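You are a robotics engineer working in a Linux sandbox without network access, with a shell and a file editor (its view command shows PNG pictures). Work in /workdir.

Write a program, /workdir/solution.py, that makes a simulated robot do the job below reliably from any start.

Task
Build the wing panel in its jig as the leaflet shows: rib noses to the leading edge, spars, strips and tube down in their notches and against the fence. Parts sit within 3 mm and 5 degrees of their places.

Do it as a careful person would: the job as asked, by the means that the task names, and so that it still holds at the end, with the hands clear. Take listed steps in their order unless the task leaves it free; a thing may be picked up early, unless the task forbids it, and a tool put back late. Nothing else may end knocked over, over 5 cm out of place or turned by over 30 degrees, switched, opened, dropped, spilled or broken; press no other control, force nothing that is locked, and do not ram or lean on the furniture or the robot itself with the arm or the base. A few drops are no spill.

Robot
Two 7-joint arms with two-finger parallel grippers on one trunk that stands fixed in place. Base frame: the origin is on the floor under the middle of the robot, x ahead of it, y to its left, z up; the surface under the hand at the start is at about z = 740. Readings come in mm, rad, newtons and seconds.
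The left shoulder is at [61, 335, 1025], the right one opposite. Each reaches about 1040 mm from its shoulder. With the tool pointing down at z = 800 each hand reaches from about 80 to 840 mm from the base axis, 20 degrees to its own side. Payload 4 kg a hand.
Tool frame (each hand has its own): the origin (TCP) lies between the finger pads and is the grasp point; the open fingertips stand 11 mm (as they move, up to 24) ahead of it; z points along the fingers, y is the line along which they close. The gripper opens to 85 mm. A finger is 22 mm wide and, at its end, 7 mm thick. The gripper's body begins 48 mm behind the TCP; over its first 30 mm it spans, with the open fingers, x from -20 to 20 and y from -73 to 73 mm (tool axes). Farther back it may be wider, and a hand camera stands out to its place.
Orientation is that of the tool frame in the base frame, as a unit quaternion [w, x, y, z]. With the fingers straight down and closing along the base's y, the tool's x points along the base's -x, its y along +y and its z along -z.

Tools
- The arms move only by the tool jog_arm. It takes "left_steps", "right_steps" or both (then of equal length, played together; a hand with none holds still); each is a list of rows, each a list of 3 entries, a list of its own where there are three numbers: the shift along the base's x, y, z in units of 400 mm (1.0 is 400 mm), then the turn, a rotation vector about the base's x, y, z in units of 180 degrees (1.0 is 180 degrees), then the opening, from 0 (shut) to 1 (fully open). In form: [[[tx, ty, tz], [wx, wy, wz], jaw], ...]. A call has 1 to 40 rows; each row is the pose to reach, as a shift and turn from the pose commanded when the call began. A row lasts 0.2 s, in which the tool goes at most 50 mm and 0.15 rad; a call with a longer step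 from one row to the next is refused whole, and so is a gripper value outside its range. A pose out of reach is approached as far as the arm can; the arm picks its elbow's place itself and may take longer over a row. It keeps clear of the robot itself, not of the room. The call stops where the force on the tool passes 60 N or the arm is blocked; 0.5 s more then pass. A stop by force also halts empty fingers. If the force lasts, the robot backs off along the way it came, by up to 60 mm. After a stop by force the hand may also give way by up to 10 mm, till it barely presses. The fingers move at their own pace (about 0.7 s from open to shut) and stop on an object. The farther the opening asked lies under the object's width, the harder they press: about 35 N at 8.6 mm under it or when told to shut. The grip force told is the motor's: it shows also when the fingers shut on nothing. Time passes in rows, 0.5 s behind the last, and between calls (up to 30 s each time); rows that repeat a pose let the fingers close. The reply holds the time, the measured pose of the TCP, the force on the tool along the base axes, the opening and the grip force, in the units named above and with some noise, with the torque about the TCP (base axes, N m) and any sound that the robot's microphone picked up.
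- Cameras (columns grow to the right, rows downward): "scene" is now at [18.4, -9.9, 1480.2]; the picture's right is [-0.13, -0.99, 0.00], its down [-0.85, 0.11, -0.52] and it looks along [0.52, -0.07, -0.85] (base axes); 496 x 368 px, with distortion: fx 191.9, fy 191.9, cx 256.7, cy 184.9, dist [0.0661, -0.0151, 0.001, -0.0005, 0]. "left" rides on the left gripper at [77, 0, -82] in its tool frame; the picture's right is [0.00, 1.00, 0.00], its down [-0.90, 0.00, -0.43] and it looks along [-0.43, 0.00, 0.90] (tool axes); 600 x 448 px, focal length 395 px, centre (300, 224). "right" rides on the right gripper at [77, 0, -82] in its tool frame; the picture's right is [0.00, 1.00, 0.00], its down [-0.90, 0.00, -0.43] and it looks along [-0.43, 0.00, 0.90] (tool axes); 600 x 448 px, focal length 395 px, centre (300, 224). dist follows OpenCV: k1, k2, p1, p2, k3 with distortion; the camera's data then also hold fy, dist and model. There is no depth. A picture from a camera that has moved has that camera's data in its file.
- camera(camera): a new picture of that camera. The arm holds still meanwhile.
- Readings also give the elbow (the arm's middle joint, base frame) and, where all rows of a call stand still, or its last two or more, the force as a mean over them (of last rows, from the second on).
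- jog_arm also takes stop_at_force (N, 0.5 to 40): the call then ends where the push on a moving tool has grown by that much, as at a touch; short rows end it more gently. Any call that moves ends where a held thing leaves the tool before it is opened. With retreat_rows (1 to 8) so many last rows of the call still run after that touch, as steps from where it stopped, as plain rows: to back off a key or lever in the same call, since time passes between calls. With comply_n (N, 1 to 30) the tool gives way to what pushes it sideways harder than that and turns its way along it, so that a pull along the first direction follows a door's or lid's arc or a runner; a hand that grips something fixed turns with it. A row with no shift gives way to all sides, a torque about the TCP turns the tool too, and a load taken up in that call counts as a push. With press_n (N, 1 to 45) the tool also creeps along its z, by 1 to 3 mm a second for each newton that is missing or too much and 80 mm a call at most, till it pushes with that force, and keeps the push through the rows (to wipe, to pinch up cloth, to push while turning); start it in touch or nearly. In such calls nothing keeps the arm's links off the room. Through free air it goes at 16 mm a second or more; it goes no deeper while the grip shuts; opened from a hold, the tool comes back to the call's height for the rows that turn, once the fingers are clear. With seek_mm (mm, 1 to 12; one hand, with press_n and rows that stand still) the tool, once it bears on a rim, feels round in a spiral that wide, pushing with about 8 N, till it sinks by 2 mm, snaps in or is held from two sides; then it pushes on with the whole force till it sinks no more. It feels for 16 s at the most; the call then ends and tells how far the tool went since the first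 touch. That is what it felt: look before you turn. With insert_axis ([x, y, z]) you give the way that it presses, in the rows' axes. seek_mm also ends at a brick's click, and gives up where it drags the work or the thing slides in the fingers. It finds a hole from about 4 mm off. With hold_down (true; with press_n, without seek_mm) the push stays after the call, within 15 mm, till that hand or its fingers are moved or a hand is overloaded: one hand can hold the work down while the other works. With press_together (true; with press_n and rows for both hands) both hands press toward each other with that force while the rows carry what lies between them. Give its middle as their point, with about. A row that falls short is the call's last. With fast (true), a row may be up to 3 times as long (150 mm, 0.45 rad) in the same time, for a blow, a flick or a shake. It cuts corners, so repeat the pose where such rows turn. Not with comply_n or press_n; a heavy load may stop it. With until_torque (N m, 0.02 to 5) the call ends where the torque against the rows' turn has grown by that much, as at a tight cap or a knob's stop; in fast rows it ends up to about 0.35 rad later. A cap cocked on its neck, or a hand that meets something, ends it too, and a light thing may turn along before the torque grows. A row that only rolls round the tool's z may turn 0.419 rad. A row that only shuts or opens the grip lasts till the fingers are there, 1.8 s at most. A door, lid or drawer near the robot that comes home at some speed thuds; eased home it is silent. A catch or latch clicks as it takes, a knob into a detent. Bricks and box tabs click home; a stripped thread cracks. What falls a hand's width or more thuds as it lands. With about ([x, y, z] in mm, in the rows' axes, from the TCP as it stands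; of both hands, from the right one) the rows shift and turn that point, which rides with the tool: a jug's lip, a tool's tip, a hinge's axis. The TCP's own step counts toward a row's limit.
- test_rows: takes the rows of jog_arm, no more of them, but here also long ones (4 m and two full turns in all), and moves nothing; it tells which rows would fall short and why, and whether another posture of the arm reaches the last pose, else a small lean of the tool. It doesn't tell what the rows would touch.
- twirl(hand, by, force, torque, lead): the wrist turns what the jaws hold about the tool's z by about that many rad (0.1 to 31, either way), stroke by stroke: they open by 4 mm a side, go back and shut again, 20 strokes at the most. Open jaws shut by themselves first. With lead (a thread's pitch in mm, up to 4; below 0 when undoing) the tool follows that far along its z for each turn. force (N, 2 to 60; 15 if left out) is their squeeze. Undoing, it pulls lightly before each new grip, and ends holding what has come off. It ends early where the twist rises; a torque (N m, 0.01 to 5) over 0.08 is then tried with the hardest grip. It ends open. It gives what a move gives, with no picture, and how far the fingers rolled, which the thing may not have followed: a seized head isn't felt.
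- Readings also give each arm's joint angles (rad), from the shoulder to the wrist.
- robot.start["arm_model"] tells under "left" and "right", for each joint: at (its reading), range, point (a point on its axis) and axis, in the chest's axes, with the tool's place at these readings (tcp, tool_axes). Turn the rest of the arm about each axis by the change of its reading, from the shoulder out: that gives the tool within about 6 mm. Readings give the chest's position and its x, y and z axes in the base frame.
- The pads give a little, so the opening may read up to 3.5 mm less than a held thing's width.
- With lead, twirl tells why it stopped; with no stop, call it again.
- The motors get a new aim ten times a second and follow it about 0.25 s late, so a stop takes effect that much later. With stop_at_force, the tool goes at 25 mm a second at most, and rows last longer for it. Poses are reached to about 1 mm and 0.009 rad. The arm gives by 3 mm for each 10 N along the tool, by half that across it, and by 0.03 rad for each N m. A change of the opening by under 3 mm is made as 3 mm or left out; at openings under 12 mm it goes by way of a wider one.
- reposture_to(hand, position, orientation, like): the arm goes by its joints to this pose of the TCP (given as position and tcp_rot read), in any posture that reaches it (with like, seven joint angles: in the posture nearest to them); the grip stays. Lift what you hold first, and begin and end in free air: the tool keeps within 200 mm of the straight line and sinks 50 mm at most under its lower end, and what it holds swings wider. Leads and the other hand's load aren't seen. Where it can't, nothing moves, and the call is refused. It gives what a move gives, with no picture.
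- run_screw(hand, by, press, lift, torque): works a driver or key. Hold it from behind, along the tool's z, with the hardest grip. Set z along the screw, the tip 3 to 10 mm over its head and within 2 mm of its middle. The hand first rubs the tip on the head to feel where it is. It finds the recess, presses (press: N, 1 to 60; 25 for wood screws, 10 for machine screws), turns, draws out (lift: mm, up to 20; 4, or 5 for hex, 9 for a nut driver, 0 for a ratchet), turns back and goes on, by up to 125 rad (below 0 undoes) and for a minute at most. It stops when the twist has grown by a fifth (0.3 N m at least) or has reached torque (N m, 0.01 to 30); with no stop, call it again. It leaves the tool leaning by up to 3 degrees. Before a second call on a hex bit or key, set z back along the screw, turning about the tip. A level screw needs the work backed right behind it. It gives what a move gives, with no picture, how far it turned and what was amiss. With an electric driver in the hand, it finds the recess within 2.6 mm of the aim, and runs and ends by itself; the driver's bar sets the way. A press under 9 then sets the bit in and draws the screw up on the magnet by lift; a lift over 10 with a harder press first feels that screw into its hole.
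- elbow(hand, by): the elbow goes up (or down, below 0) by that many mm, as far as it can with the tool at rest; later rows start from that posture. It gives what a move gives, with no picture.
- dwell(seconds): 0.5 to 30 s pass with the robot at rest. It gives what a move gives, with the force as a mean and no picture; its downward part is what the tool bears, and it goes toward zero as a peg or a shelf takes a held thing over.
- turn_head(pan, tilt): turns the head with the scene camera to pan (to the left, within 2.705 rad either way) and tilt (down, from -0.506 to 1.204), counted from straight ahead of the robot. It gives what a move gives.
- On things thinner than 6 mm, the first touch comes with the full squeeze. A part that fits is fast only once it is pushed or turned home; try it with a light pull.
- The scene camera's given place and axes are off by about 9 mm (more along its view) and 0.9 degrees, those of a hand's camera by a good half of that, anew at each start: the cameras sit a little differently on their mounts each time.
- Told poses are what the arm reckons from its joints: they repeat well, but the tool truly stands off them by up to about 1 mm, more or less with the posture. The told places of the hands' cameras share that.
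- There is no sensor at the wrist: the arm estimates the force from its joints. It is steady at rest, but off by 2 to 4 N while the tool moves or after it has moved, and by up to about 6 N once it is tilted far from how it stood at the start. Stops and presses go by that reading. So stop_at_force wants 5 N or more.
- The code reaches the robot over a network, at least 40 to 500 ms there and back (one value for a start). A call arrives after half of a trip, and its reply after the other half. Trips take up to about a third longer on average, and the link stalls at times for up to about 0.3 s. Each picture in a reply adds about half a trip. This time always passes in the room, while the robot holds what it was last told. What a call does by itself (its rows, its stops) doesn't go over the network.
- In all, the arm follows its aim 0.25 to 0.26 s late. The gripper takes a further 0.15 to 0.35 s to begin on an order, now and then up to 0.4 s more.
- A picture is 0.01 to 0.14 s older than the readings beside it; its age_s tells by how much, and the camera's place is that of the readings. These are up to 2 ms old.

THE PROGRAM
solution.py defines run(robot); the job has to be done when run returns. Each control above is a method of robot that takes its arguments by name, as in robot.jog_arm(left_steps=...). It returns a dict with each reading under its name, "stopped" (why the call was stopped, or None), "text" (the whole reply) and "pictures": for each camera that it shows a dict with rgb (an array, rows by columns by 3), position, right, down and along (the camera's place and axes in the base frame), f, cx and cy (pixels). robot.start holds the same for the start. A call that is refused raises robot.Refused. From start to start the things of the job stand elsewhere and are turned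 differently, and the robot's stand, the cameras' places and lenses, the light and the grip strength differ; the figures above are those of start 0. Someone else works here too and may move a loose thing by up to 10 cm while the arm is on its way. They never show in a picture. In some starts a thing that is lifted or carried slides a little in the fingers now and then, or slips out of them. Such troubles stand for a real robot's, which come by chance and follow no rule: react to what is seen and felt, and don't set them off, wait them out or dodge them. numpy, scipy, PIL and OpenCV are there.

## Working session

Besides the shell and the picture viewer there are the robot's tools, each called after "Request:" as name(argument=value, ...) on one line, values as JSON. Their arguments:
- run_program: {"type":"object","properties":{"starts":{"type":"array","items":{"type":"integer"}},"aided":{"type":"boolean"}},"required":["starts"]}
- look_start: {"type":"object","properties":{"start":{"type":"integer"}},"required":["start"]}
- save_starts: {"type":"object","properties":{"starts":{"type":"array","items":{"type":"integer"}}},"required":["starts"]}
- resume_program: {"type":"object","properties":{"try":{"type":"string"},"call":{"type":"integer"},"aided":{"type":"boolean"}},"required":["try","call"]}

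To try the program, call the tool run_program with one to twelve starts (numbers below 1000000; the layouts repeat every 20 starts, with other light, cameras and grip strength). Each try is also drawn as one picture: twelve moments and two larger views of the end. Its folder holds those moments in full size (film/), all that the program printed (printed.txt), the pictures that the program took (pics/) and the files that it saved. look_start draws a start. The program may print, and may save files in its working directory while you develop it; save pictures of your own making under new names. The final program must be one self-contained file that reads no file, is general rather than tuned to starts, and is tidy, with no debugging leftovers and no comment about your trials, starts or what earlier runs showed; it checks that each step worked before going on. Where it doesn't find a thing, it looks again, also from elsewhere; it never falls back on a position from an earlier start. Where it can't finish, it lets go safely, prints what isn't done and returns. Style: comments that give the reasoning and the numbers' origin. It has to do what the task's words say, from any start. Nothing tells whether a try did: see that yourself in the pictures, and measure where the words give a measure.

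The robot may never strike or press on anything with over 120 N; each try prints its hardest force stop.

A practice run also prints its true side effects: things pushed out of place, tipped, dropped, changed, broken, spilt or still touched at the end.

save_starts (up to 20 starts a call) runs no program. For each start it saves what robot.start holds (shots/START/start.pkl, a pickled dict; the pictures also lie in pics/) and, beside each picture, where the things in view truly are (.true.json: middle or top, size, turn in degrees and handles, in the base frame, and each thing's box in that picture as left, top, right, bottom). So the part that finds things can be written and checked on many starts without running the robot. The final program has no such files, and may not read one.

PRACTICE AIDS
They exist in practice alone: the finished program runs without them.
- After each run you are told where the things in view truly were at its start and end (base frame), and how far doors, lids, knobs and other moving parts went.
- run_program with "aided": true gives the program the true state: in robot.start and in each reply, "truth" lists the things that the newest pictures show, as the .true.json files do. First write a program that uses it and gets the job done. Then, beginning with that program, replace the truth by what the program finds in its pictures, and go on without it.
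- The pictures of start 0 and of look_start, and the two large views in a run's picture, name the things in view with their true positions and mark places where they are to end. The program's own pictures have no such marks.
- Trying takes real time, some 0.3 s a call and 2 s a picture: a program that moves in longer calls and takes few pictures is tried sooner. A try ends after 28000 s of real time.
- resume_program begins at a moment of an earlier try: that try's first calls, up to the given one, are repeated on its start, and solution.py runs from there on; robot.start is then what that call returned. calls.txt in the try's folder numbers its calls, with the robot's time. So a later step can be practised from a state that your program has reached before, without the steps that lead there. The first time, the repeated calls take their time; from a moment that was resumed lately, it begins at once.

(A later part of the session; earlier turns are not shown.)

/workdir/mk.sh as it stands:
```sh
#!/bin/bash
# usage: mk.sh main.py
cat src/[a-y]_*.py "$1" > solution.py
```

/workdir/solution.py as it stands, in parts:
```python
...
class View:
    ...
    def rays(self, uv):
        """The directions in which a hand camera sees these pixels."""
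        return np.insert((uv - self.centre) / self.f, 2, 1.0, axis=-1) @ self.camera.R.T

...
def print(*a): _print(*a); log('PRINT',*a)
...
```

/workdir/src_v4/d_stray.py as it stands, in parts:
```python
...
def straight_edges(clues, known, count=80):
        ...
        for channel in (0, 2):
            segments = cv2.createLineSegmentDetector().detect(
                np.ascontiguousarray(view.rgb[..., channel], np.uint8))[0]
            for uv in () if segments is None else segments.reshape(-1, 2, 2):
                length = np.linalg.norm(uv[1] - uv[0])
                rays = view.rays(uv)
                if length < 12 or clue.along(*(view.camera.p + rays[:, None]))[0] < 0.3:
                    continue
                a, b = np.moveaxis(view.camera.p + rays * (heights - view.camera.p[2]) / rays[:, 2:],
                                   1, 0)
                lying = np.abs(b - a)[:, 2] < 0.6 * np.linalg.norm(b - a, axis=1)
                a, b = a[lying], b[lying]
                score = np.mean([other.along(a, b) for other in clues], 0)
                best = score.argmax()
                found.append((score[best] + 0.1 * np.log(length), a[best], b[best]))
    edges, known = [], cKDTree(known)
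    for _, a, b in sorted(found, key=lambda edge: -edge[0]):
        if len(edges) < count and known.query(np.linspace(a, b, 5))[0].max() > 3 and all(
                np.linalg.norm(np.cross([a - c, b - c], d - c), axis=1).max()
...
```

```bash
cd /workdir && python - <<'E'
p='src/d_stray.py'
s=open(p).read()
old="""                a, b = np.moveaxis(view.camera.p + rays * (heights - view.camera.p[2]) / rays[:, 2:],
                                   1, 0)
"""
new="""                eye = view.camera.p
                a, b = np.moveaxis(eye + rays * (heights - eye[2]) / rays[:, 2:], 1, 0)
"""
assert old in s
open(p,'w').write(s.replace(old,new))
E
./mk.sh /dev/null && python -c "import solution; print('ok')" && python -m pyflakes solution.py; cp -r src src_v5; sed -n 1,720p solution.py
```

```text
ok
"""Builds the wing panel in its jig, in the order of the leaflet."""
from contextlib import suppress
from itertools import chain

import cv2
import numpy as np
from scipy.ndimage import gaussian_filter1d, map_coordinates, maximum_filter
from scipy.optimize import least_squares
from scipy.spatial import cKDTree
from scipy.spatial.transform import Rotation

# ---------------------------------------------------------------------------------------------
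# The kit (mm). All sizes were measured from close pictures of the jig and the parts.
# Jig frame: origin on the printed plan under the middle of the fifth rib, X toward the leading
# edge, Y toward the fence, Z up.
# ---------------------------------------------------------------------------------------------
BOARD = 12.3                    # plan above the table
BOARD_BOX = (-122.0, -208.0), (110.0, 184.0)
BED = 9.7                       # floor of the comb slots, the saddles and the tip's pads
FENCE_Y, FENCE_TOP = 166.5, 39.7
BAY = 40.0                      # from rib to rib
STATIONS = 160.0 - BAY * np.arange(9)
COMBS = (-55.0, 47.0)
# The printed lines: one under each rib, and six along the span.
PLAN_RIBS = STATIONS + [0.07, 0.13, 0.10, 0.12, 0.10, -0.14, -0.20, -0.26, 0.07]
PLAN_SPANS = (86.8, 75.05, 31.05, 22.8, -75.3, -100.3)
# Boxes (low corner, high corner) round all that stands on the plan.
JIG_BOXES = ([((x - 5, -166, -1), (x + 5, 167, 18.7)) for x in COMBS]
             + [((-102, FENCE_Y, -1), (92, 176.5, FENCE_TOP))]
             + [((a, y - 7, -1), (b, y + 7, 15.8))
                for y in (-100, 100) for a, b in ((18.5, 35.5), (71, 92), (-105, -71))]
             + [((x - 11, -192.5, -1), (x + 11, -170.5, BED)) for x in (-48, 42)])

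# ---------------------------------------------------------------------------------------------
# The robot.
# ---------------------------------------------------------------------------------------------
TABLE_GUESS = 740.0             # from the task; the true height comes from the jig
FINGERTIP = 24.0                # ahead of the TCP with the fingers nearly shut
WRIST = 309.5                   # wrist centre behind the TCP, from the arm model
FLYING = 100.0                  # TCP above the plan: the fingertips clear the fence by 35
REACH = 718.0                   # the wrist reaches 735 from the shoulder; keep the elbow bent


class Trouble(Exception):
    """A step that did not work out."""


def turn(axis, degrees):
    return Rotation.from_euler(axis, degrees, degrees=True).as_matrix()


def wrap(degrees):
    return (degrees + 180.0) % 360.0 - 180.0


class Pose:
    """A frame: origin p and axes R (as columns). a @ b chains frames; a(points) maps points."""

    def __init__(self, p=(0, 0, 0), R=None):
        self.p = np.array(p, float)
        self.R = np.eye(3) if R is None else R

    def __matmul__(self, other):
        return Pose(self(other.p), self.R @ other.R)

    def __call__(self, points):
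        return np.asarray(points, float) @ self.R.T + self.p

    @property
    def inv(self):
        return Pose(-self.p @ self.R, self.R.T)

    @property
    def yaw(self):
        return float(np.degrees(np.arctan2(self.R[1, 0], self.R[0, 0])))

    def shifted(self, by):
        return Pose(self.p + by, self.R)

    def nudged(self, d):
        """Moved by d[:3] mm and turned by the rotation vector d[3:] (degrees), in its own axes."""
        return self @ Pose(d[:3], Rotation.from_rotvec(d[3:6], degrees=True).as_matrix())

    def gap(self, other):
        """The nudge that leads from this frame to the other."""
        rel = self.inv @ other
        return np.r_[rel.p, Rotation.from_matrix(rel.R).as_rotvec(degrees=True)]


def level(x, y, z, yaw=0.0):
    return Pose((x, y, z), turn("z", yaw))


def hand_axes(yaw, lean=0.0, roll=0.0):
    """Tool axes with the fingers down. The camera looks along the heading yaw; a positive lean
    swings the fingertips that way, and roll tilts the line along which they close."""
    return turn("z", yaw) @ turn("y", -lean) @ turn("x", roll) @ np.diag([-1.0, 1.0, -1.0])


def hand_angles(R):
    yaw, pitch, roll = Rotation.from_matrix(R @ np.diag([-1.0, 1.0, -1.0])).as_euler(
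        "ZYX", degrees=True)
    return np.array([yaw, -pitch, roll])


# ---------------------------------------------------------------------------------------------
# Pictures.
# ---------------------------------------------------------------------------------------------
def hidden(eye, points, boxes, margin=0.0):
    """Which points are covered by one of the boxes, seen from the eye."""
    ray = eye - points
    ray = np.where(np.abs(ray) < 1e-9, 1e-9, ray)
    covered = np.zeros(len(points), bool)
    for low, high in boxes:
        a = (np.subtract(low, margin) - points) / ray
        b = (np.add(high, margin) - points) / ray
        enter, leave = np.minimum(a, b).max(1), np.maximum(a, b).min(1)
        covered |= (leave > np.maximum(enter, 0)) & (enter < 1)
    return covered


def inside(points, boxes, margin=0.0):
    """Whether any of the points lies in one of the boxes."""
    return any(((points > np.subtract(low, margin)) & (points < np.add(high, margin))).all(1).any()
               for low, high in boxes)


def fingertip(opening):
    """How far the fingertips stand ahead of the TCP: the linkage swings them forward as they
    shut."""
    return float(np.interp(opening, (0, 17, 30, 51, 70, 85), (21.0, 21.0, 20.3, 17.4, 12.8, 7.8)))


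def finger_boxes(opening):
    """Pads, the links behind them and the knuckles, in the tool frame."""
    tip, inner = fingertip(opening), opening / 2
    boxes = []
    for half, thick, back in ((11, 6.5, 0), (9, 13, 8), (19, 45, 37)):
        boxes.append(((-half, inner, -70), (half, inner + thick, tip - back)))
        boxes.append(((-half, -inner - thick, -70), (half, -inner, tip - back)))
    return boxes


def hand_boxes(opening):
    """The fingers, the gripper's body up to the wrist, and the camera."""
    return finger_boxes(opening) + [((-45, -50, -WRIST), (45, 50, -70)),
                                    ((20, -45, -125), (100, 45, -72))]


def hand_points(opening):
    """Points that fill the hand's boxes, about 10 mm apart."""
    grids = [np.meshgrid(*[np.linspace(a, b, int((b - a) / 12) + 2) for a, b in zip(*box)])
             for box in hand_boxes(opening)]
    return np.concatenate([np.stack(grid, -1).reshape(-1, 3) for grid in grids])


class View:
    """A picture with its camera's place in the given frame; for a hand camera also the tool's."""

    def __init__(self, picture, frame=Pose(), tool=None, opening=85.0, mount=np.zeros(6),
                 gains=None):
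        self.rgb = np.asarray(picture["rgb"], np.float32)
        # Square roots even out the grain between dark and bright places.
        self.tone = np.sqrt(self.rgb / self.rgb.mean((0, 1)) + 0.05)
        u, _, v = np.linalg.svd(np.array([picture[k] for k in ("right", "down", "along")]).T)
        self.told = frame.inv @ Pose(picture["position"], u @ v)
        self.camera = self.told.nudged(mount)
        self.f = picture["f"]
        # Pixel centres lie half a pixel in from the picture's corner.
        self.centre = np.array([picture["cx"], picture["cy"]]) - 0.5
        self.dist = picture.get("dist")
        self.tool, self.opening, self.gains = tool, opening, gains

    def pixels(self, points, camera=None):
        camera = camera or self.camera
        q = (points - camera.p) @ camera.R
        xy = q[..., :2] / np.maximum(q[..., 2:], 1.0)
        if self.dist is not None:
            r2 = np.minimum((xy ** 2).sum(-1, keepdims=True), 3.0)
            xy = xy * (1 + self.dist[0] * r2 + self.dist[1] * r2 ** 2)
        return self.f * xy + self.centre

    def rays(self, uv):
        """The directions in which a hand camera sees these pixels."""
        return np.insert((uv - self.centre) / self.f, 2, 1.0, axis=-1) @ self.camera.R.T

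    def sees(self, points, margin=1.0, border=4):
        """Which points lie in the picture and not behind the fingers."""
        uv = self.pixels(points)
        size = np.array(self.rgb.shape[1::-1])
        seen = ((uv > border) & (uv < size - 1 - border)).all(-1)
        if self.tool is not None:
            to_tool = self.tool.inv
            seen &= ~hidden(to_tool(self.camera.p), to_tool(points), finger_boxes(self.opening),
                            margin)
        return seen

    def sample(self, uv, image=None):
        image = self.rgb if image is None else image
        at = [uv[..., 1], uv[..., 0]]
        if image.ndim == 2:
            return map_coordinates(image, at, order=1, mode="nearest")
        return np.stack([map_coordinates(image[..., k], at, order=1, mode="nearest")
                         for k in range(image.shape[2])], -1)

    def plan(self, frame, half, cell):
        """The picture laid onto the frame's xy plane (rows along y, columns along x), and a mask
        of what it covers."""
        xs, ys = (np.arange(-int(h / cell), int(h / cell) + 1) * cell for h in half)
        points = frame(np.stack([*np.meshgrid(xs, ys), np.zeros((len(ys), len(xs)))], -1))
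        uv = self.pixels(points).astype(np.float32)
        blur = 0.4 * cell * self.f / np.linalg.norm(frame.p - self.camera.p)
        source = cv2.GaussianBlur(self.rgb, (0, 0), blur) if blur > 0.6 else self.rgb
        image = cv2.remap(source, uv[..., 0], uv[..., 1], cv2.INTER_LINEAR,
                          borderMode=cv2.BORDER_REPLICATE)
        return image, cv2.remap(self.clear(), uv[..., 0], uv[..., 1], cv2.INTER_NEAREST) > 0

    def clear(self):
        """Mask of the pixels that the fingers leave free."""
        mask = np.ones(self.rgb.shape[:2], np.uint8)
        for low, high in finger_boxes(self.opening) if self.tool is not None else ():
            ends = np.array([np.subtract(low, 3), np.add(high, 3)])
            corners = np.array([(x, y, z) for x in ends[:, 0] for y in ends[:, 1]
                                for z in ends[:, 2]])
            outline = cv2.convexHull(self.pixels(self.tool(corners)).astype(np.int32))
            cv2.fillConvexPoly(mask, outline, 0)
        return mask

    def profiles(self, points, tangents, reach, image=None, breadth=2):
        """Brightness across lines, in quarter pixels out to reach, averaged along each line."""
        uv = self.pixels(points)
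        along = self.pixels(points + 0.1 * tangents) - uv
        along /= np.linalg.norm(along, axis=1, keepdims=True) + 1e-12
        across = np.c_[-along[:, 1], along[:, 0]]
        steps = np.arange(-round(4 * reach), round(4 * reach) + 1) / 4
        line = uv[:, None] + across[:, None] * steps[None, :, None]
        values = np.mean([self.sample(line + k * along[:, None], image)
                          for k in range(-breadth, breadth + 1)], 0)
        return uv, across, values


def peaks(response):
    """Place (pixels from the middle) and height of each row's peak; none at the row's ends."""
    rows, last = np.arange(len(response)), response.shape[1] - 1
    top = response.argmax(1)
    i = np.clip(top, 1, last - 1)
    before, at, after = (response[rows, i + k] for k in (-1, 0, 1))
    shift = np.clip(0.5 * (before - after) / np.minimum(before - 2 * at + after, -1e-9), -1, 1)
    return (i + shift - last / 2) / 4, at * (top == i)


def match(layers, mask, templates, angles, cell):
    """Slides turned templates (zero-sum weights per layer) over the layers of a plan picture.
    Returns the best score at each cell and the angle that gives it."""
    best = np.full(mask.shape, -np.inf, np.float32)
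    best_angle = np.zeros(mask.shape, np.float32)
    size = np.array(templates[0].shape[::-1])
    for angle in angles:
        warp = cv2.getRotationMatrix2D(((size - 1) / 2).tolist(), -float(angle), 1)
        turned = (np.abs(warp[:, :2]) @ size).astype(int) | 1
        warp[:, 2] += (turned - size) / 2
        score = sum(cv2.filter2D(layer * mask, -1, cv2.warpAffine(template, warp, turned.tolist()),
                                 borderType=cv2.BORDER_CONSTANT)
                    for layer, template in zip(layers, templates))
        best_angle[score > best] = angle
        best = np.maximum(best, score)
    return best, best_angle


# ---------------------------------------------------------------------------------------------
# The jig.
# ---------------------------------------------------------------------------------------------
def spot_jig(view, near, half):
    """Rough pose of the jig, as blue combs and a blue fence on white paper, and its score. Its
    origin is sought within half of the point near, and level with it."""
    cell = 4.0
    frame = Pose(near).shifted((0, 0, 10))
    image, mask = view.plan(frame, half, cell)
    # The paper is the brightest thing about, and tells the colour of the light.
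    grey = image.min(2)
    image /= image[mask & (grey >= np.percentile(grey[mask], 98))].mean(0)
    blueness = (image[..., 2] - image[..., 0]) / (image[..., 2] + image[..., 0] + 0.05)
    blue = np.clip(blueness / 0.25, 0, 1)
    white = np.clip(2.5 * image.min(2) - 1.2, 0, 1)
    x, y = np.meshgrid(np.arange(-35, 36) * cell, np.arange(-55, 56) * cell)
    paper = (np.abs(x + 6) < 108) & (np.abs(y + 12) < 188)
    bars = np.zeros(x.shape, bool)
    for low, high in JIG_BOXES:
        bars |= (x > low[0] - 1) & (x < high[0] + 1) & (y > low[1] - 1) & (y < high[1] + 1)

    def contrast(inside, outside):
        return (inside / inside.sum() - outside / outside.sum()).astype(np.float32)

    templates = [contrast(bars, ~bars), 0.5 * contrast(paper & ~bars, ~paper)]
    score, angle = match([blue, white], mask, templates, np.arange(-45, 46, 1.5), cell)
    row, col = np.unravel_index(score.argmax(), score.shape)
    p = frame(((col - mask.shape[1] // 2) * cell, (row - mask.shape[0] // 2) * cell, -10))
    return level(*p, angle[row, col]), float(score.max())


def plan_lines():
    """Points on the printed lines, their directions, and the lines' widths."""
    rows = [(x, y, 0, 1, 0, 0, 3.0 if k < 3 else 1.0)
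            for k, y in enumerate(PLAN_RIBS) for x in np.arange(-72.0, 73, 3)
            if min(abs(x - 23), abs(x - 31)) > 2]
    rows += [(x, y, 0, 0, 1, 0, 0.6) for x in PLAN_SPANS for y in np.arange(-156.0, 157, 4)
             if abs((y + 20) % 40 - 20) > 3]
    rows = np.array(rows)
    return rows[:, :3], rows[:, 3:6], rows[:, 6]


def fit_jig(view, jig, covers=(), reaches=(4, 2), doubt=(2.0, 0.3)):
    """Fits the printed lines, starting from the pose jig. covers are (pose, box) of things that
    hide some of them; doubt is how far the start may be off (mm, degrees), counted at the camera.
    Returns the pose and the share of the lines in view that were found."""
    points, tangents, widths = plan_lines()
    seen = view.sees(jig(points), 2.5) & ~hidden(jig.inv(view.camera.p), points, JIG_BOXES, 1.5)
    for pose, box in covers:
        seen &= ~hidden(pose.inv(view.camera.p), pose.inv(jig(points)), [box], 1.2)
< truncated lines 321-439 >
...lf, a, b):
        """Whether two poses lie so near that they can only be sightings of one and the same."""
        return np.linalg.norm(a(self.spine.p) - b(self.spine.p)) < 17

    def hides(self, eye, points):
        """Which points (in the part's axes) lie behind this solid, seen from the eye."""
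        eye, points = self.frame.inv(eye), self.frame.inv(points)
        ray = eye - points
        ray[np.abs(ray) < 1e-9] = 1e-9
        # Cut each ray to the slab between the end faces, then meet it with the outline.
        ends = (np.array([-self.half, self.half]) - points[:, 1:2]) / ray[:, 1:2]
        enter, leave = np.maximum(ends.min(1), 0)[:, None], ends.max(1)[:, None]
        start, ray = points[:, None, ::2], ray[:, None, ::2]
        side = np.roll(self.outline, -1, 0) - self.outline

        def cross(a, b):
            return a[..., 0] * b[..., 1] - a[..., 1] * b[..., 0]

        slant = cross(ray, side)
        slant[np.abs(slant) < 1e-12] = 1e-12
        t, s = cross(self.outline - start, side) / slant, cross(self.outline - start, ray) / slant
        meets = (s >= 0) & (s < 1) & (t > enter)
        return (enter < leave)[:, 0] & ((meets & (t < leave)).any(1) | (meets.sum(1) % 2 == 1))

    def edges(self, view, pose, others=()):
        """Points on the edges that the view shows, with their directions, in the part's axes."""
        eye = pose.inv(view.camera.p)
        sight = eye - self.points
        sight /= np.linalg.norm(sight, axis=1, keepdims=True)
        seen = (self.faces @ sight[..., None] > 0).any((1, 2))
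        seen &= ~self.hides(eye, self.points + 0.05 * self.faces.sum(1))
        seen &= view.sees(pose(self.points), 1.5)
        for at, solid in others:
            seen[seen] = ~solid.hides(at.inv(view.camera.p), at.inv(pose(self.points[seen])))
        return self.points[seen], self.tangents[seen]


def rib_outline(notches):
    """The airfoil, with chamfered notches (middle, width, floor) in its top and one for the
    lower spar in its flat bottom."""
    xs = np.array([-75, -55, -33, -20, -7, 5, 12, 22, 33, 42, 50, 60, 68, 75.0])
    zs = np.array([9.5, 14.8, 20.3, 23.5, 25.5, 27, 27.5, 27.5, 27, 26, 24.7, 22, 18.5, 14.5])
    top = [(x, z) for x, z in zip(xs, zs) if all(abs(x - m) > w / 2 + 1.5 for m, w, _ in notches)]
    for middle, width, floor in notches:
        for side in (-1, 1):
            x = middle + side * width / 2
            top += [(x + side, np.interp(x + side, xs, zs)),
                    (x + side * 1e-3, np.interp(x, xs, zs) - 1), (x, floor)]
    return sorted(top) + [(75, 0), (32.3, 0), (31.3, 1), (31.3, 8.2), (22.7, 8.2), (22.7, 1),
                          (21.7, 0), (-75, 0)]


def stick(outline, length=330.0):
    return Solid(outline, length / 2, step=3.0)


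def block(low, high):
    (x0, y0, z0), (x1, y1, z1) = low, high
    return Solid([(x0, z0), (x1, z0), (x1, z1), (x0, z1)], abs(y1 - y0) / 2,
                 Pose((0, (y0 + y1) / 2, 0)), step=50.0)


def square(side):
    return [(-side / 2, 0), (side / 2, 0), (side / 2, side), (-side / 2, side)]


NOTCHES = [(27.0, 8.6, 19.7), (55.0, 6.6, 17.3), (-38.0, 6.6, 13.3)]
SOLIDS = {
    "balsa": Solid(rib_outline(NOTCHES), 1.5),
    "ply": Solid(rib_outline(NOTCHES + [(-1.0, 8.7, 13.0)]), 1.5),
    "spar": stick(square(8)),
    "strip": stick(square(6)),
    "tube": stick(square(8), 100.0),
    "leading": stick([(-6, 0), (2, 0), (6, 4), (6, 10), (2, 14), (-6, 14)]),
    "trailing": stick([(-12.5, 0), (12.5, 0), (12.5, 9), (-12.5, 3)]),
    "tip": Solid([(87.7, 0), (76.2, 21), (42, 31.4), (-14, 32.4), (-69, 25.5), (-97.5, 12.4),
                  (-100.5, 0)], 6.0, Pose((0, 15, 6), turn("x", 90)),
                 holes=[(42, 15.1, 3.4), (-48, 15.1, 3.4)]),
}


def contrast_profiles(view, points, tangents, reach):
    """How fast the colour changes across edges, in quarter pixels out to reach."""
    uv, across, values = view.profiles(points, tangents, reach + 3, view.tone)
    slope = gaussian_filter1d(values, 3.0, axis=1, order=1) * 4
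    return uv, across, np.linalg.norm(slope, axis=2)[:, 12:-12]


def fit_solid(views, solid, pose, doubt, pivot=(0, 0, 0), others=()):
    """Fits a solid's edges to the views, starting from pose. doubt is how far that may be off:
    along the part's axes (mm) and about them at the pivot (degrees); 0 holds that freedom.
    Returns the pose and how clearly its edges show there (0 to 1): those along the part, and
    those across it."""
    doubt, pivot = np.array(doubt, float), Pose(pivot)
    free = np.flatnonzero(doubt)
    start = pose

    def moved(pose, d):
        full = np.zeros(6)
        full[free] = d
        return (pose @ pivot).nudged(full) @ pivot.inv

    def observe(pose, reach):
        """Contrast across each edge, and how many pixels each freedom moves that edge."""
        out = []
        for view in views:
            points, tangents = solid.edges(view, pose, others)
            uv, across, contrast = contrast_profiles(view, pose(points), tangents @ pose.R.T, reach)
            rates = [((view.pixels(moved(pose, 0.01 * d)(points)) - uv) * across).sum(1) * 100
                     for d in np.eye(len(free))]
            out.append((contrast, np.array(rates).T, tangents))
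        return [np.concatenate(column) for column in zip(*out)]

    # First search the whole doubt for the most contrast: sideways and turning, then lengthwise,
    # then in height and pitch, then in roll.
    along, across = solid.long, 1 - solid.long
    for group in 2 * [(across, 5), (along,), (2, 3 + across), (3 + along, across)]:
        if group[0] not in free:
            continue
        which = np.flatnonzero(np.isin(free, group))
        span = doubt[free[which]]
        sway = np.abs(observe(pose, 1)[1][:, which]) * span
        if len(sway) < 12:
            return pose, np.zeros(2)
        rows = np.flatnonzero(sway.sum(1) > 0.3 * sway.sum(1).max())
        rows = rows[::max(1, len(rows) // 120)]
        reach = int(min(sway.sum(1).max(), 80)) + 3
        contrast, rates, _ = observe(pose, reach)
        gain = gaussian_filter1d(np.minimum(contrast[rows], 0.12), 2.0, axis=1)
        gain = np.pad(gain - gain.mean(1, keepdims=True), ((0, 0), (1, 1)))
        trials = np.stack(np.meshgrid(*[np.linspace(-1, 1, 2 * int(np.clip(n, 2, 60)) + 1)
                                        for n in sway.max(0)]), -1).reshape(-1, len(which))
        at = np.rint(4 * ((trials * span) @ rates[rows][:, which].T + reach)).astype(int) + 1
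        score = gain[np.arange(len(rows)), np.clip(at, 0, gain.shape[1] - 1)].mean(1)
        # Among equals the nearer one wins.
        d = np.zeros(len(free))
        d[which] = span * trials[np.argmax(score * (1 - 0.1 * (trials ** 2).mean(1)))]
        pose = moved(pose, d)
    # Then to a fraction of a pixel.
    for reach in (2.5, 1.5):
        contrast, rates, tangents = observe(pose, reach)
        if len(rates) < 12:
            return pose, np.zeros(2)
        offset, strength = peaks(contrast)
        weight = np.clip(strength / 0.05, 0, 1) * (strength > 0.015)
        drift = (start @ pivot).gap(pose @ pivot)[free]
        fit = least_squares(lambda d: np.r_[weight * (rates @ d - offset),
                                            0.4 * (drift + d) / doubt[free]],
                            np.zeros(len(free)), loss="cauchy", f_scale=0.4)
        pose = moved(pose, fit.x)
    found = np.clip(strength / 0.04, 0, 1) * np.exp(-2 * (rates @ fit.x - offset) ** 2)
    lengthwise = np.abs(tangents[:, along]) > 0.7
    return pose, np.array([found[rows].mean() if rows.any() else 0.0
                           for rows in (lengthwise, ~lengthwise)])


def find_ends(view, solid, pose, reach=25):
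    """Moves a stick along itself to where its long edges begin and end. Its short end edges alone
    are easily mistaken for those of the mat."""
    points, tangents = solid.edges(view, pose)
    lines = np.unique(points[np.abs(tangents[:, 1]) > 0.9] * (1, 0, 1), axis=0)
    if not len(lines):
        return pose
    half = round(solid.half)
    ys = np.arange(-half - reach - 10, half + reach + 11)
    points = pose((lines[:, None] + np.outer(ys, (0, 1, 0))).reshape(-1, 3))
    contrast = np.minimum(contrast_profiles(view, points, pose.R[:, 1], 1)[2].max(1), 0.06)
    contrast = np.where(view.sees(points), contrast, 0.03).reshape(len(lines), -1).mean(0)
    beyond = np.abs(ys[reach:-reach]) - half
    score = np.correlate(contrast, -np.sign(beyond) * (np.abs(beyond) <= 10))
    return pose @ Pose((0, score.argmax() - reach, 0))


# ---------------------------------------------------------------------------------------------
# Finding parts by colour and shape.
# ---------------------------------------------------------------------------------------------
# Colours as log(red/green), log(blue/green) and log(green), each with its spread, in a light in
# which the cutting mat looks like MAT. Brass mirrors the lamps: it runs from gold to white.
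MAT = np.array([0.325, 0.5, 0.447])
PALE = [((0.08, -0.21, 0.0), (0.05, 0.06, 0.22))]
COLOURS = {
    "balsa": [((0.165, -0.31, -0.5), (0.05, 0.06, 0.35))],
    "ply": [((0.31, -0.2, -1.27), (0.07, 0.15, 0.35)), ((0.42, -0.39, -1.15), (0.05, 0.07, 0.3))],
    "spar": [((0.19, -0.47, -0.17), (0.06, 0.08, 0.28))],
    "strip": [((0.0, 0.04, -0.97), (0.07, 0.09, 0.47))],
    "tube": [((0.27, -1.1, -0.7), (0.06, 0.15, 0.35)), ((0.2, -0.87, -0.3), (0.08, 0.15, 0.5)),
             ((0.08, -0.62, 0.1), (0.06, 0.12, 0.2)), ((-0.02, -0.2, 0.15), (0.06, 0.25, 0.2))],
    "leading": PALE, "trailing": PALE, "tip": PALE,
}


def white_balance(rgb, earlier):
    """The gains that make the mat, the only green thing about, look like MAT; the earlier ones
    if the picture shows too little of it."""
    rgb = rgb[::4, ::4].reshape(-1, 3)
    green = (rgb[:, 1] > 1.25 * rgb[:, 0]) & (rgb[:, 1] > 0.95 * rgb[:, 2]) & (rgb[:, 1] > 40)
    return MAT / np.percentile(rgb[green], 60, axis=0) if green.mean() > 0.05 else earlier


def likeness(view, rgb, kind, fallen=False):
    """How well colours from a view suit a kind of part, from 0 to 1. One that has fallen may
    catch the light in other ways: a balsa rib that lies flat looks pale."""
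    tones = np.moveaxis(np.log(rgb * view.gains + 0.03), -1, 0)
    best, slack = 0.0, 1.5 if fallen else 1.0
    for middle, spread in COLOURS[kind] + (PALE if fallen and kind == "balsa" else []):
        red, green, blue = tones
        # A channel that is burnt out may truly be as much brighter as the colour needs.
        green = np.where(rgb[..., 1] > 243, np.maximum(green, blue - middle[1]), green)
        red = np.where(rgb[..., 0] > 243, np.maximum(red, green + middle[0]), red)
        off = (np.stack([red - green, blue - green, green], -1) - middle) / spread / slack
        best = np.maximum(best, np.exp(-0.5 * (off ** 2).sum(-1)))
    return np.minimum(1.5 * best, 1).astype(np.float32)


def colour_share(view, kind, pose):
    """How much of what lies at this pose has that kind's colour. Shaded sides included, a part's
    own colour scores over 0.3 and any other under 0.15."""
    mask = np.zeros(view.rgb.shape[:2], np.uint8)
    outline = cv2.convexHull(np.rint(view.pixels(pose(SOLIDS[kind].corners))).astype(np.int32))
    colours = view.rgb[cv2.fillConvexPoly(mask, outline, 1) & view.clear() > 0]
    return likeness(view, colours, kind).mean() if len(colours) else 0.0


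def wrong_wood(view, kind, pose):
    """Whether a rib at this pose is of the other sort; in shape they differ by one notch only.
    Shaded balsa looks like plywood, but its top stays lit, and plywood is nowhere as pale."""
    other = {"ply": "balsa", "balsa": "ply"}.get(kind)
    return other == ("balsa" if colour_share(view, "balsa", pose) > 0.07 else "ply")


def footprint(solid, cell):
    """The solid seen from above: its face, a band along its sides and a cap beyond its ends."""
    low, high = solid.box
    half = (np.maximum(-low, high)[:2] + 16) / cell
    xs, ys = (np.arange(-int(h), int(h) + 1) * cell for h in half)
    hull = cv2.convexHull(solid.corners[:, :2].astype(np.float32))
    depth = np.array([[cv2.pointPolygonTest(hull, (x, y), True) for x in xs] for y in ys])
    along = np.meshgrid(xs, ys)[solid.long]
    beyond = (along < low[solid.long]) | (along > high[solid.long])
    face = np.clip(depth / cell + 0.5, 0, 1)
    # Seen aslant, a tall part's side face widens it, so the band starts farther out.
    gap = 2 + 0.2 * high[2]
    sides = ~beyond & (depth < -gap) & (depth > -gap - 5)
    across = np.abs(np.meshgrid(xs, ys)[1 - solid.long] - (low + high)[1 - solid.long] / 2)
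    ends = beyond & (depth < -2.5) & (depth > -12) & (across < max(cell, min(high - low) / 2))
    return [(m / m.sum()).astype(np.float32) for m in (face, sides, ends)]


def spot(view, kind, middle, half, angles, count=3, cell=2.0):
    """Rough poses of parts of a kind beside the board, as (score, pose), best first. Their origin
    lies within half of the point middle, and level with it; angles are the turns to try."""
    solid = SOLIDS[kind]
    face, sides, ends = footprint(solid, cell)
    turns = np.radians(angles)
    size = np.array(face.shape[::-1]) * cell / 2
    margin = np.max(np.abs(np.outer(np.cos(turns), size))
                    + np.abs(np.outer(np.sin(turns), size[::-1])), 0)
    height = solid.box[1][2] * (0.6 if solid.box[1][2] > 20 else 0.9)
    image, mask = view.plan(Pose(middle).shifted((0, 0, height)), half + margin, cell)
    offsets = np.stack(np.meshgrid(*[(np.arange(n) - n // 2) * cell for n in mask.shape[::-1]],
                                   [0.0]), -1)[:, :, 0]
    points = offsets + middle
    mask &= ~((points[..., :2] > BOARD_BOX[0]) & (points[..., :2] < BOARD_BOX[1])).all(-1)
    like = likeness(view, image, kind)
    # Bare mat under the face counts against it; places out of view count for nothing. Only its
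    # two free ends tell the tube from a stretch of a longer stick.
    around = -0.6 * sides - (1.0 if kind == "tube" else 0.3) * ends
    score, angle = match([like - 0.25, like], mask, [face, around], angles, cell)
    score[(np.abs(offsets[..., :2]) > half).any(-1)] = -1
    found = []
    for _ in range(count):
        best = np.unravel_index(score.argmax(), score.shape)
        pose = level(*points[best], angle[best])
        found.append((float(score[best]), pose))
        score[(np.abs(pose.inv(points)[..., :2]) < np.maximum(size - 10, 8)).all(-1)] = -1
    return found


# ---------------------------------------------------------------------------------------------
# Finding a part that has fallen and may lie anyhow, from several views.
# ---------------------------------------------------------------------------------------------
def changes(view, before):
    """How surely each pixel differs from an earlier picture from nearly the same place."""
python3.13: No module named pyflakes
```

```bash
cd /workdir && cat src/g_build.py | sed -n 1,380p
```

```text
# ---------------------------------------------------------------------------------------------
# The job.
# ---------------------------------------------------------------------------------------------
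ATTEMPTS = 8
FIXTURES = [(Pose(), block(*box)) for box in JIG_BOXES[:3]]


class Load:
    """A part in a hand: the grip, its pose in the tool's frame, and the pose it was taken from."""

    def __init__(self, arm, part, grip, held, origin):
        self.arm, self.part, self.grip, self.held, self.origin = arm, part, grip, held, origin

    @property
    def pose(self):
        return self.arm.pose @ self.held

    @property
    def ready(self):
        return self.grip.final and self.arm.side == self.part.stock.side

    def raise_to(self, height):
        """Straight up till its lowest corner is that high; slowly while it may be in a slot."""
        rise = height - (self.arm.aim @ self.held)(self.part.solid.corners)[:, 2].min()
        if rise > 1:
            self.arm.move(self.arm.aim.shifted((0, 0, min(rise, 15))), pace=5)
        if rise > 16:
            self.arm.move(self.arm.aim.shifted((0, 0, rise - 15)))

    def steady(self, clarity):
        """The pads hold each part on the same line, but the camera sees that line up to 2 mm and
        0.3 degrees off. One sighting may err as much; the mean of the clear ones does not."""
        at, arm = self.held @ Pose(self.grip.point), self.arm
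        x, y, z = at.R[:, self.part.solid.long] * np.sign(at.R[0, self.part.solid.long])
        arm.sightings.append((at.p[1], y))
        arm.weights.append(clarity ** 4)
        offset, skew = np.average(arm.sightings, 0, arm.weights)
        swerve = Rotation.align_vectors([(x, skew, z)], [(x, y, z)])[0].as_matrix()
        self.held = Pose((at.p[0], offset, at.p[2]), swerve @ at.R) @ Pose(-self.grip.point)

    def release(self):
        up, self.arm.load = self.pose.R @ self.grip.up, None
        self.arm.grip(self.grip.width + 5)
        self.arm.move(self.arm.aim.shifted(16 * up), pace=4)


class Builder:
    def __init__(self, robot):
        self.robot = robot
        self.arms = {side: Arm(robot, side) for side in ("left", "right")}
        self.parts, self.placed = leaflet(), []
        # Each arm's errors change a little with its posture: the jig as last seen from close by.
        self.local = {side: Pose() for side in self.arms}
        self.skews = []     # side views so far: the camera's told pose, and how far that was off
        self.before = {}    # each arm's survey of the table as it was at the start
        self.tried = []     # for the present step: which hand has missed which point,
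        self.failed = []    # the finds that could not be picked up,
        self.shoved = False     # and whether one has been pushed to where there is more room

    def other(self, arm):
        return self.arms["left" if arm.side == "right" else "right"]

    def park(self, arm):
        if np.linalg.norm(arm.aim.p - arm.home.p) > 20:
            arm.swing(arm.home)

    # -- Getting ready --------------------------------------------------------------------------

    def find_jig(self):
        """The jig's rough pose in the base frame, from the head's camera."""
        for pan in (None, 0.0, 0.4, -0.4):
            if pan is not None:
                self.robot.turn_head(pan=pan, tilt=0.95)
            picture = self.robot.camera(camera="scene")["pictures"]["scene"]
            jig, score = spot_jig(View(picture), (550, 0, TABLE_GUESS + BOARD), (350, 550))
            if score > 0.6:
                return jig
        raise Trouble("the jig is not to be seen")

    def calibrate(self, arm):
        """Finds the camera's true mount and the jig's true pose, from all round."""
        # Heading, and how far the camera stands along it and above the plan.
        stands = (180, 50, 255), (-90, -125, 190), (180, -105, 195), (90, 80, 235)
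        views = []
        for attempt in range(3):
            for yaw, ahead, up in stands:
                yaw *= arm.sign
                target = np.array([-10.0, (60 - 50 * attempt) * arm.sign, 0])
                views.append(arm.look_at(target, turn("z", yaw) @ (ahead, 0, up), yaw))
            try:
                arm.mount, jig, misfit = calibrate(views)
            except Trouble:
                continue
            if misfit < 1.5:
                arm.jig = arm.jig @ jig
                return
        raise Trouble(f"the {arm.side} camera's pictures of the jig do not agree")

    def survey(self, arm):
        """Three pictures of the arm's half of the table, always from the same places."""
        return [arm.look_at(np.array([-50.0, 150 * arm.sign, 0]), np.array([x, y * arm.sign, z]))
                for x, y, z in ((-250, 0, 420), (-30, 170, 450), (-50, -130, 440))]

    def prepare(self):
        for arm in self.arms.values():
            arm.swing(arm.home)
        jig = self.find_jig()
        for arm in self.arms.values():
            arm.jig = jig
            self.calibrate(arm)
            self.before[arm.side] = self.survey(arm)
            self.park(arm)

    # -- Finding a part -------------------------------------------------------------------------

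    def look_across(self, arm, part, pose, offset):
        """A picture with the part lying from left to right in it, from the offset (ahead, to the
        left and up, as the camera faces)."""
        yaw = min((part.heading(pose) + way for way in (90, -90)),
                  key=lambda yaw: abs(arm.twist(Pose(pose.p, hand_axes(yaw)))[0]))
        return arm.look_at(pose(part.solid.spine.p), turn("z", yaw) @ offset, yaw,
                           pose(part.solid.corners))

    def examine(self, arm, part, rough):
        """The exact pose, from a close look, and how clearly it shows (0 to 2)."""
        view = self.look_across(arm, part, rough, (-110, 0, 235))
        fits = []
        for about in (0, 180) if part.keyed and part.kind != "tip" else (0,):
            # A rib that was jolted stays leaning in its slot.
            for lean in (0, -12, 12) if part.rib else (0,):
                pose = rough @ Pose(R=turn("z", about) @ turn("x", lean))
                doubt = part.doubt(along=0 if part.stick else 16, across=7, yaw=3.5)
                pose, clear = fit_solid([view], part.solid, pose, doubt)
                if part.stick:
                    pose, clear = fit_solid([view], part.solid, find_ends(view, part.solid, pose),
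                                            part.doubt(along=3, across=2, yaw=0.5))
                # Without its ends, the tube could be a stretch of any stick.
                endless = part.kind == "tube" and clear[1] < 0.5
                fits.append((pose, clear.sum() - 0.15 * (lean != 0) - endless))
        pose, score = max(fits, key=lambda fit: fit[1])
        suits = colour_share(view, part.kind, pose) > 0.2 and not wrong_wood(view, part.kind, pose)
        return pose, score * suits

    def locate(self, arm, part):
        """Yields (certainty, pose) for parts of that kind in the stock. It looks from one place
        after another, at last for parts in any turn. A true part shows at 1 or more and other
        things at 0.8 at the most; poor light lowers both."""
        stock = part.stock
        count = sum(other.kind == part.kind and other not in self.placed for other in self.parts)
        self.park(self.other(arm))
        for n, shift in enumerate([(0, 0), (0, 130), (0, -130), (-110, 0), (110, 0)]):
            view = arm.look_at(stock.middle + (*shift, 0), np.array([-90.0, 0, 480]))
            angles = stock.angles if n < 3 else np.arange(0, 180 * (1 + (part.kind == "tip")), 1.5)
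            # The dark gaps in the rack may outscore the plywood ribs, so there are spare finds.
            found = spot(view, part.kind, stock.middle, stock.half, angles, 6)
            # Of those that show well, the one nearest to the jig need not pass over the others.
            well = sum(score > 0.75 * found[0][0] for score, _ in found[:count])
            found[:well] = sorted(found[:well], key=lambda find: abs(find[1].p[1]))
            for score, rough in found:
                if score > 0.2:
                    pose, score = self.examine(arm, part, rough)
                    if score > 0.7:
                        yield score + 0.08, pose

    def look_round(self, arm, part, pose):
        """Pictures of the part from four sides, by the other hand if it lies well on that side."""
        if arm.jig(pose.p)[1] * arm.sign < -100:
            arm = self.other(arm)
        self.park(self.other(arm))
        distance = 290 if part.stick else 240
        return [self.look_across(arm, part, pose, distance * np.array(way)) for way in
                ((-0.5, 0, 0.87), (-0.1, 0.4, 0.91), (0.35, 0, 0.94), (-0.1, -0.4, 0.91))]

    def inspect(self, arm, part, rough, known, points):
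        """Looks closely at what may be a fallen part. Yields (certainty, pose) if it is one."""
        solid, views = part.solid, self.look_round(arm, part, rough)
        score, pose = refine_stray([Clues(view, part.kind, known) for view in views], solid, rough)
        if score < 0.33 or not distinct([(score, pose)], solid, points):
            return
        starts = [pose]
        if part.stick:
            # Its outline says little about a stick's roll, but it nearly always lies on a face.
            spine = pose @ solid.spine
            yaw, pitch, _ = Rotation.from_matrix(spine.R).as_euler("ZYX", degrees=True)
            flat = Pose(spine.p, turn("ZY", (yaw, pitch))) @ solid.spine.inv
            starts += [flat @ variant for variant in part.variants[:8 if part.keyed else 1]]
        fits = [fit_solid(views, solid, start, part.doubt(4, 3, 4, 8, 1, 1), solid.spine.p, known)
                for start in starts]
        # An edge of the rack or the board looks like a part's side, but has no ends or notches.
        pose, clear = max(fits, key=lambda fit: fit[1].prod() - 0.03 * (fit is fits[0]))
        yield 2 * np.sqrt(clear.prod()), pose

    def hunt(self, arm, part, near):
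        """Yields (certainty, pose) for parts of that kind that may lie anyhow: it looks for what is
        new on the arm's half of the table. The part was last at the pose near."""
        known = self.obstacles()
        points = np.concatenate([at(thing.points) for at, thing in known])
        self.park(self.other(arm))
        survey = [Clues(view, part.kind, known, before)
                  for view, before in zip(self.survey(arm), self.before[arm.side])]
        # What has fallen lies near where it fell.
        found = sorted(((score - 0.0005 * np.linalg.norm(pose.p - near.p), pose)
                        for score, pose in find_strays(survey, part.solid, points) if score > 0.25),
                       key=lambda find: -find[0])
        for _, pose in found[:3]:
            with suppress(Trouble):
                yield from self.inspect(arm, part, pose, known, points)

    def find(self, part, near):
        """The part's pose: the first find whose certainty is over 1, or else the best. near is
        where it was last, if it has been touched or has fallen. A find that could not be picked up
        before comes after the others."""
        arm = self.arms[part.stock.side]
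        searches = [self.locate(arm, part), self.hunt(arm, part, near or part.place),
                    self.hunt(self.other(arm), part, near or part.place)]
        if near and not part.in_stock(near):
            searches.insert(1, searches.pop(0))
        finds = []
        for certainty, pose in chain(*searches):
            certainty *= 0.7 ** sum(part.solid.meets(pose, old) for old in self.failed)
            if certainty > 1:
                return pose
            finds.append((certainty, pose))
        if not finds:
            raise Trouble("it is not to be found")
        return max(finds, key=lambda find: find[0])[1]

    # -- Taking it ------------------------------------------------------------------------------

    def free(self, tool, opening):
        """Whether the hand at this pose is clear of the table, the jig and what is built."""
        points, (low, high) = tool(hand_points(opening)), BOARD_BOX
        if points[:, 2].min() < -BOARD or inside(points, JIG_BOXES + [((*low, -20), (*high, 0))]):
            return False
        return not any(inside(tool.inv(done.place(done.solid.points)), hand_boxes(opening))
                       for done in self.placed)

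    def fits_place(self, part, grip):
        """Whether the part's own arm can put it in with this grip."""
        arm = self.arms[part.stock.side]
        return grip.final and arm.works_at(part.place @ grip.tool)

    def choose_grip(self, part, pose):
        """The arm, the part's pose (one that is alike from several sides may count any way round)
        and the grip: as upright as reach and neighbours allow, and where it has not failed."""
        options = []
        for turned in (pose @ same for same in part.symmetries):
            for side in (0, 90, -90, 180):
                _, across, up = ((turned @ part.solid.spine).R @ turn("x", side))[2]
                if up < 0.55:
                    continue
                # The hand follows a roll by up to 25 degrees; the pads square up the rest.
                roll = np.degrees(np.arctan2(across, up))
                roll = -(roll - np.clip(roll, -25, 25))
                for n, spot_ in enumerate([*part.spots, *part.holds] if side == 0 else part.holds):
                    grip = Grip(part, spot_, side)
                    # Where it is narrow, there is the most room beside it.
                    cost = 12 * n + 2 * abs(roll) + 8 * grip.width + 100 * (not grip.final)
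                    cost += 60 * sum(np.linalg.norm(turned(grip.point) - old) < 12
                                     for _, old in self.tried)
                    # A leaning finger stands on its corner, and its pad misses a flat rib's edge.
                    options += [(cost + abs(lean) * (15 if grip.flat else 1) + hand / 9, turned,
                                 (spot_, side, hand, lean, roll))
                                for hand in (0, 180) for lean in range(-44, 45, 2)]
        own = self.arms[part.stock.side]
        # The other hand has to pass it on, but a part on its side has to be passed on anyway.
        options = [(cost + (0 if arm is own else 150 if how[1] == 0 else -30)
                    + 15 * sum(arm is old for old, _ in self.tried), arm, turned, how)
                   for cost, turned, how in options for arm in self.arms.values()]
        for _, arm, turned, how in sorted(options, key=lambda option: option[0]):
            grip = Grip(part, *how)
            shallow = turned @ grip.tool.shifted(grip.spare * grip.up)
            if (arm.works_at(turned @ grip.tool)
                    and (arm is not own or not grip.final or self.fits_place(part, grip))
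                    and self.free(shallow, grip.opening - 4)):
                return arm, turned, grip
        raise Trouble("the fingers cannot get at it")

    def last_look(self, arm, part, pose, grip):
        """From over the grip, where the part really is, and how clearly it shows there."""
        arm.settle(pose @ grip.over)
        view = arm.look()
        doubt = part.doubt(along=0 if part.stick else 3, across=5, yaw=1.5, side=grip.side)
        fits = [fit_solid([view], part.solid, pose, doubt, grip.point)]
        # The leading edge's round side shows best from straight above.
        if part.kind == "leading" and grip.side == 0:
            fits.append(fit_solid([view], part.solid, fits[0][0] @ part.variants[1], doubt))
            if fits[1][1][0] > max(fits[0][1][0] + 0.1, 0.5):
                del fits[0]
        return fits[0][0], fits[0][1][0]

    def clasp(self, arm, part, pose, grip):
        """Goes from over the grip onto the part and shuts the fingers on it. Returns the load, or
        None if something is in the way or a flat rib has escaped them."""
        arm.settle(pose @ grip.over, 0.5)
        goal = pose @ grip.tool
        up = pose.R @ grip.up
        if arm.go(goal, pace=5, stop=8):
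            if (arm.pose.p - goal.p) @ up > grip.spare:
                return arm.move(pose @ grip.over, pace=5)
            # The pads catch an edge of 3 mm only while the fingers bear on what it lies on.
            if grip.flat:
                arm.go(arm.aim.shifted(-2 * up))
        arm.grip(0)
        if part.rib and not grip.flat and arm.width > 5:
            # Two ribs: this one is out of its slot and leans on the other. It stands the taller.
            arm.grip(grip.opening)
            arm.move(goal.shifted(0.85 * grip.spare * up))
            arm.grip(0)
        # The opening reads true to 0.3 mm. A stick is wider across its corners; a tapering part's
        # width depends on just where it is held.
        under = 1.5 if part.stick else min(2.5, grip.width / 2)
        over = 0.9 if part.stick else 1.6 if part.rib else 2.4
        if not -under < arm.width - grip.width < over:
            if not grip.flat:
                raise Trouble(f"the fingers shut to {arm.width:.1f} mm, not {grip.width:.1f}")
            arm.grip(grip.opening)
            return arm.move(pose @ grip.over, pace=5)
        # The pads have centred the part and turned it parallel to themselves.
        held = arm.pose.inv @ pose @ Pose(grip.point)
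        across = held.R @ part.solid.spine.R @ turn("x", grip.side)[:, 1]
        square_up = Rotation.align_vectors([(0, np.sign(across[1]), 0)], [across])[0].as_matrix()
        held = Pose(held.p * (1, 0, 1), square_up @ held.R) @ Pose(-grip.point)
        arm.load = Load(arm, part, grip, held, pose)
        return arm.load

    def shove(self, arm, pose, grip):
        """Pushes a flat rib lengthwise, so that its tail stands out beyond the ribs beside it. The
        shut fingers come down 4 mm ahead of its nose, which overhangs the comb by 23 mm. They keep
        18 mm from its straight edge, the side on which a neighbour crowds the tail."""
        self.shoved = True
        ahead = pose @ Pose(((90, 0, 18) - grip.point) * (1, 0, 1))
        arm.fly(ahead @ grip.over, jaw=0)
        arm.go(ahead @ grip.tool, pace=5, stop=8)
        if (arm.pose.p - (ahead @ grip.tool).p)[2] < grip.spare:
            arm.go(arm.aim.shifted(-27 * pose.R[:, 0]), pace=3, stop=8)

    def pick(self, part, pose):
        for _ in range(7):
            arm, pose, grip = self.choose_grip(part, pose)
            self.park(self.other(arm))
            if arm.side != part.stock.side:
                arm.swing((pose @ grip.over).shifted((0, 0, FLYING)))
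            arm.fly(pose @ grip.over, jaw=grip.opening)
            # Someone may have moved it meanwhile.
            seen, clear = self.last_look(arm, part, pose, grip)
            if clear < 0.35:
                raise Trouble("it no longer lies where it was")
            pose, turned = seen, seen.R[:, 0] @ pose.R[:, 0] < 0
            if not turned:
                self.tried.append((arm, pose(grip.point)))
                if self.clasp(arm, part, pose, grip):
                    self.tried.pop()
                    return arm.load
                if grip.flat and not self.shoved:
                    self.shove(arm, pose, grip)
                    raise Trouble("it lay too near another rib")
        raise Trouble("the fingers meet something on the way to it")

    def meeting(self, load, grip):
        """A pose of the part above the jig at which both hands have their grips, and the swivel
        of each elbow for it; None if there is none."""
        tools = {load.arm.side: load.held.inv, self.other(load.arm).side: grip.tool}
        left, right = (tools[side]((0, 0, -WRIST)) for side in ("left", "right"))
        middle = (load.grip.point + grip.point) / 2
        # Each wrist goes to its own side, and both above the part.
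        axes = Rotation.align_vectors([left - right, (left + right) / 2 - middle + grip.up],
                                      [(0, 1, 0), (0, 0, 1)], [np.inf, 1])[0].as_matrix()
        where = load.arm.jig.inv((470, 0, load.arm.jig.p[2] + 200))
        for yaw, pitch in sorted(((yaw, pitch) for yaw in range(-40, 41, 20)
                                  for pitch in range(-180, 180, 15)), key=np.linalg.norm):
            pose = Pose(where, turn("yz", (pitch, yaw))) @ Pose(middle, axes).inv
            swivels = {side: next((swivel for swivel in (SWIVEL, 30, 5, 80) if all(
                self.arms[side].posture(pose @ tool @ Pose((0, 0, -back)), swivel) is not None
                for back in (0, 100))), None) for side, tool in tools.items()}
            if None not in swivels.values() and pose(load.part.solid.corners)[:, 2].min() > 90:
                return pose, swivels
        return None
```

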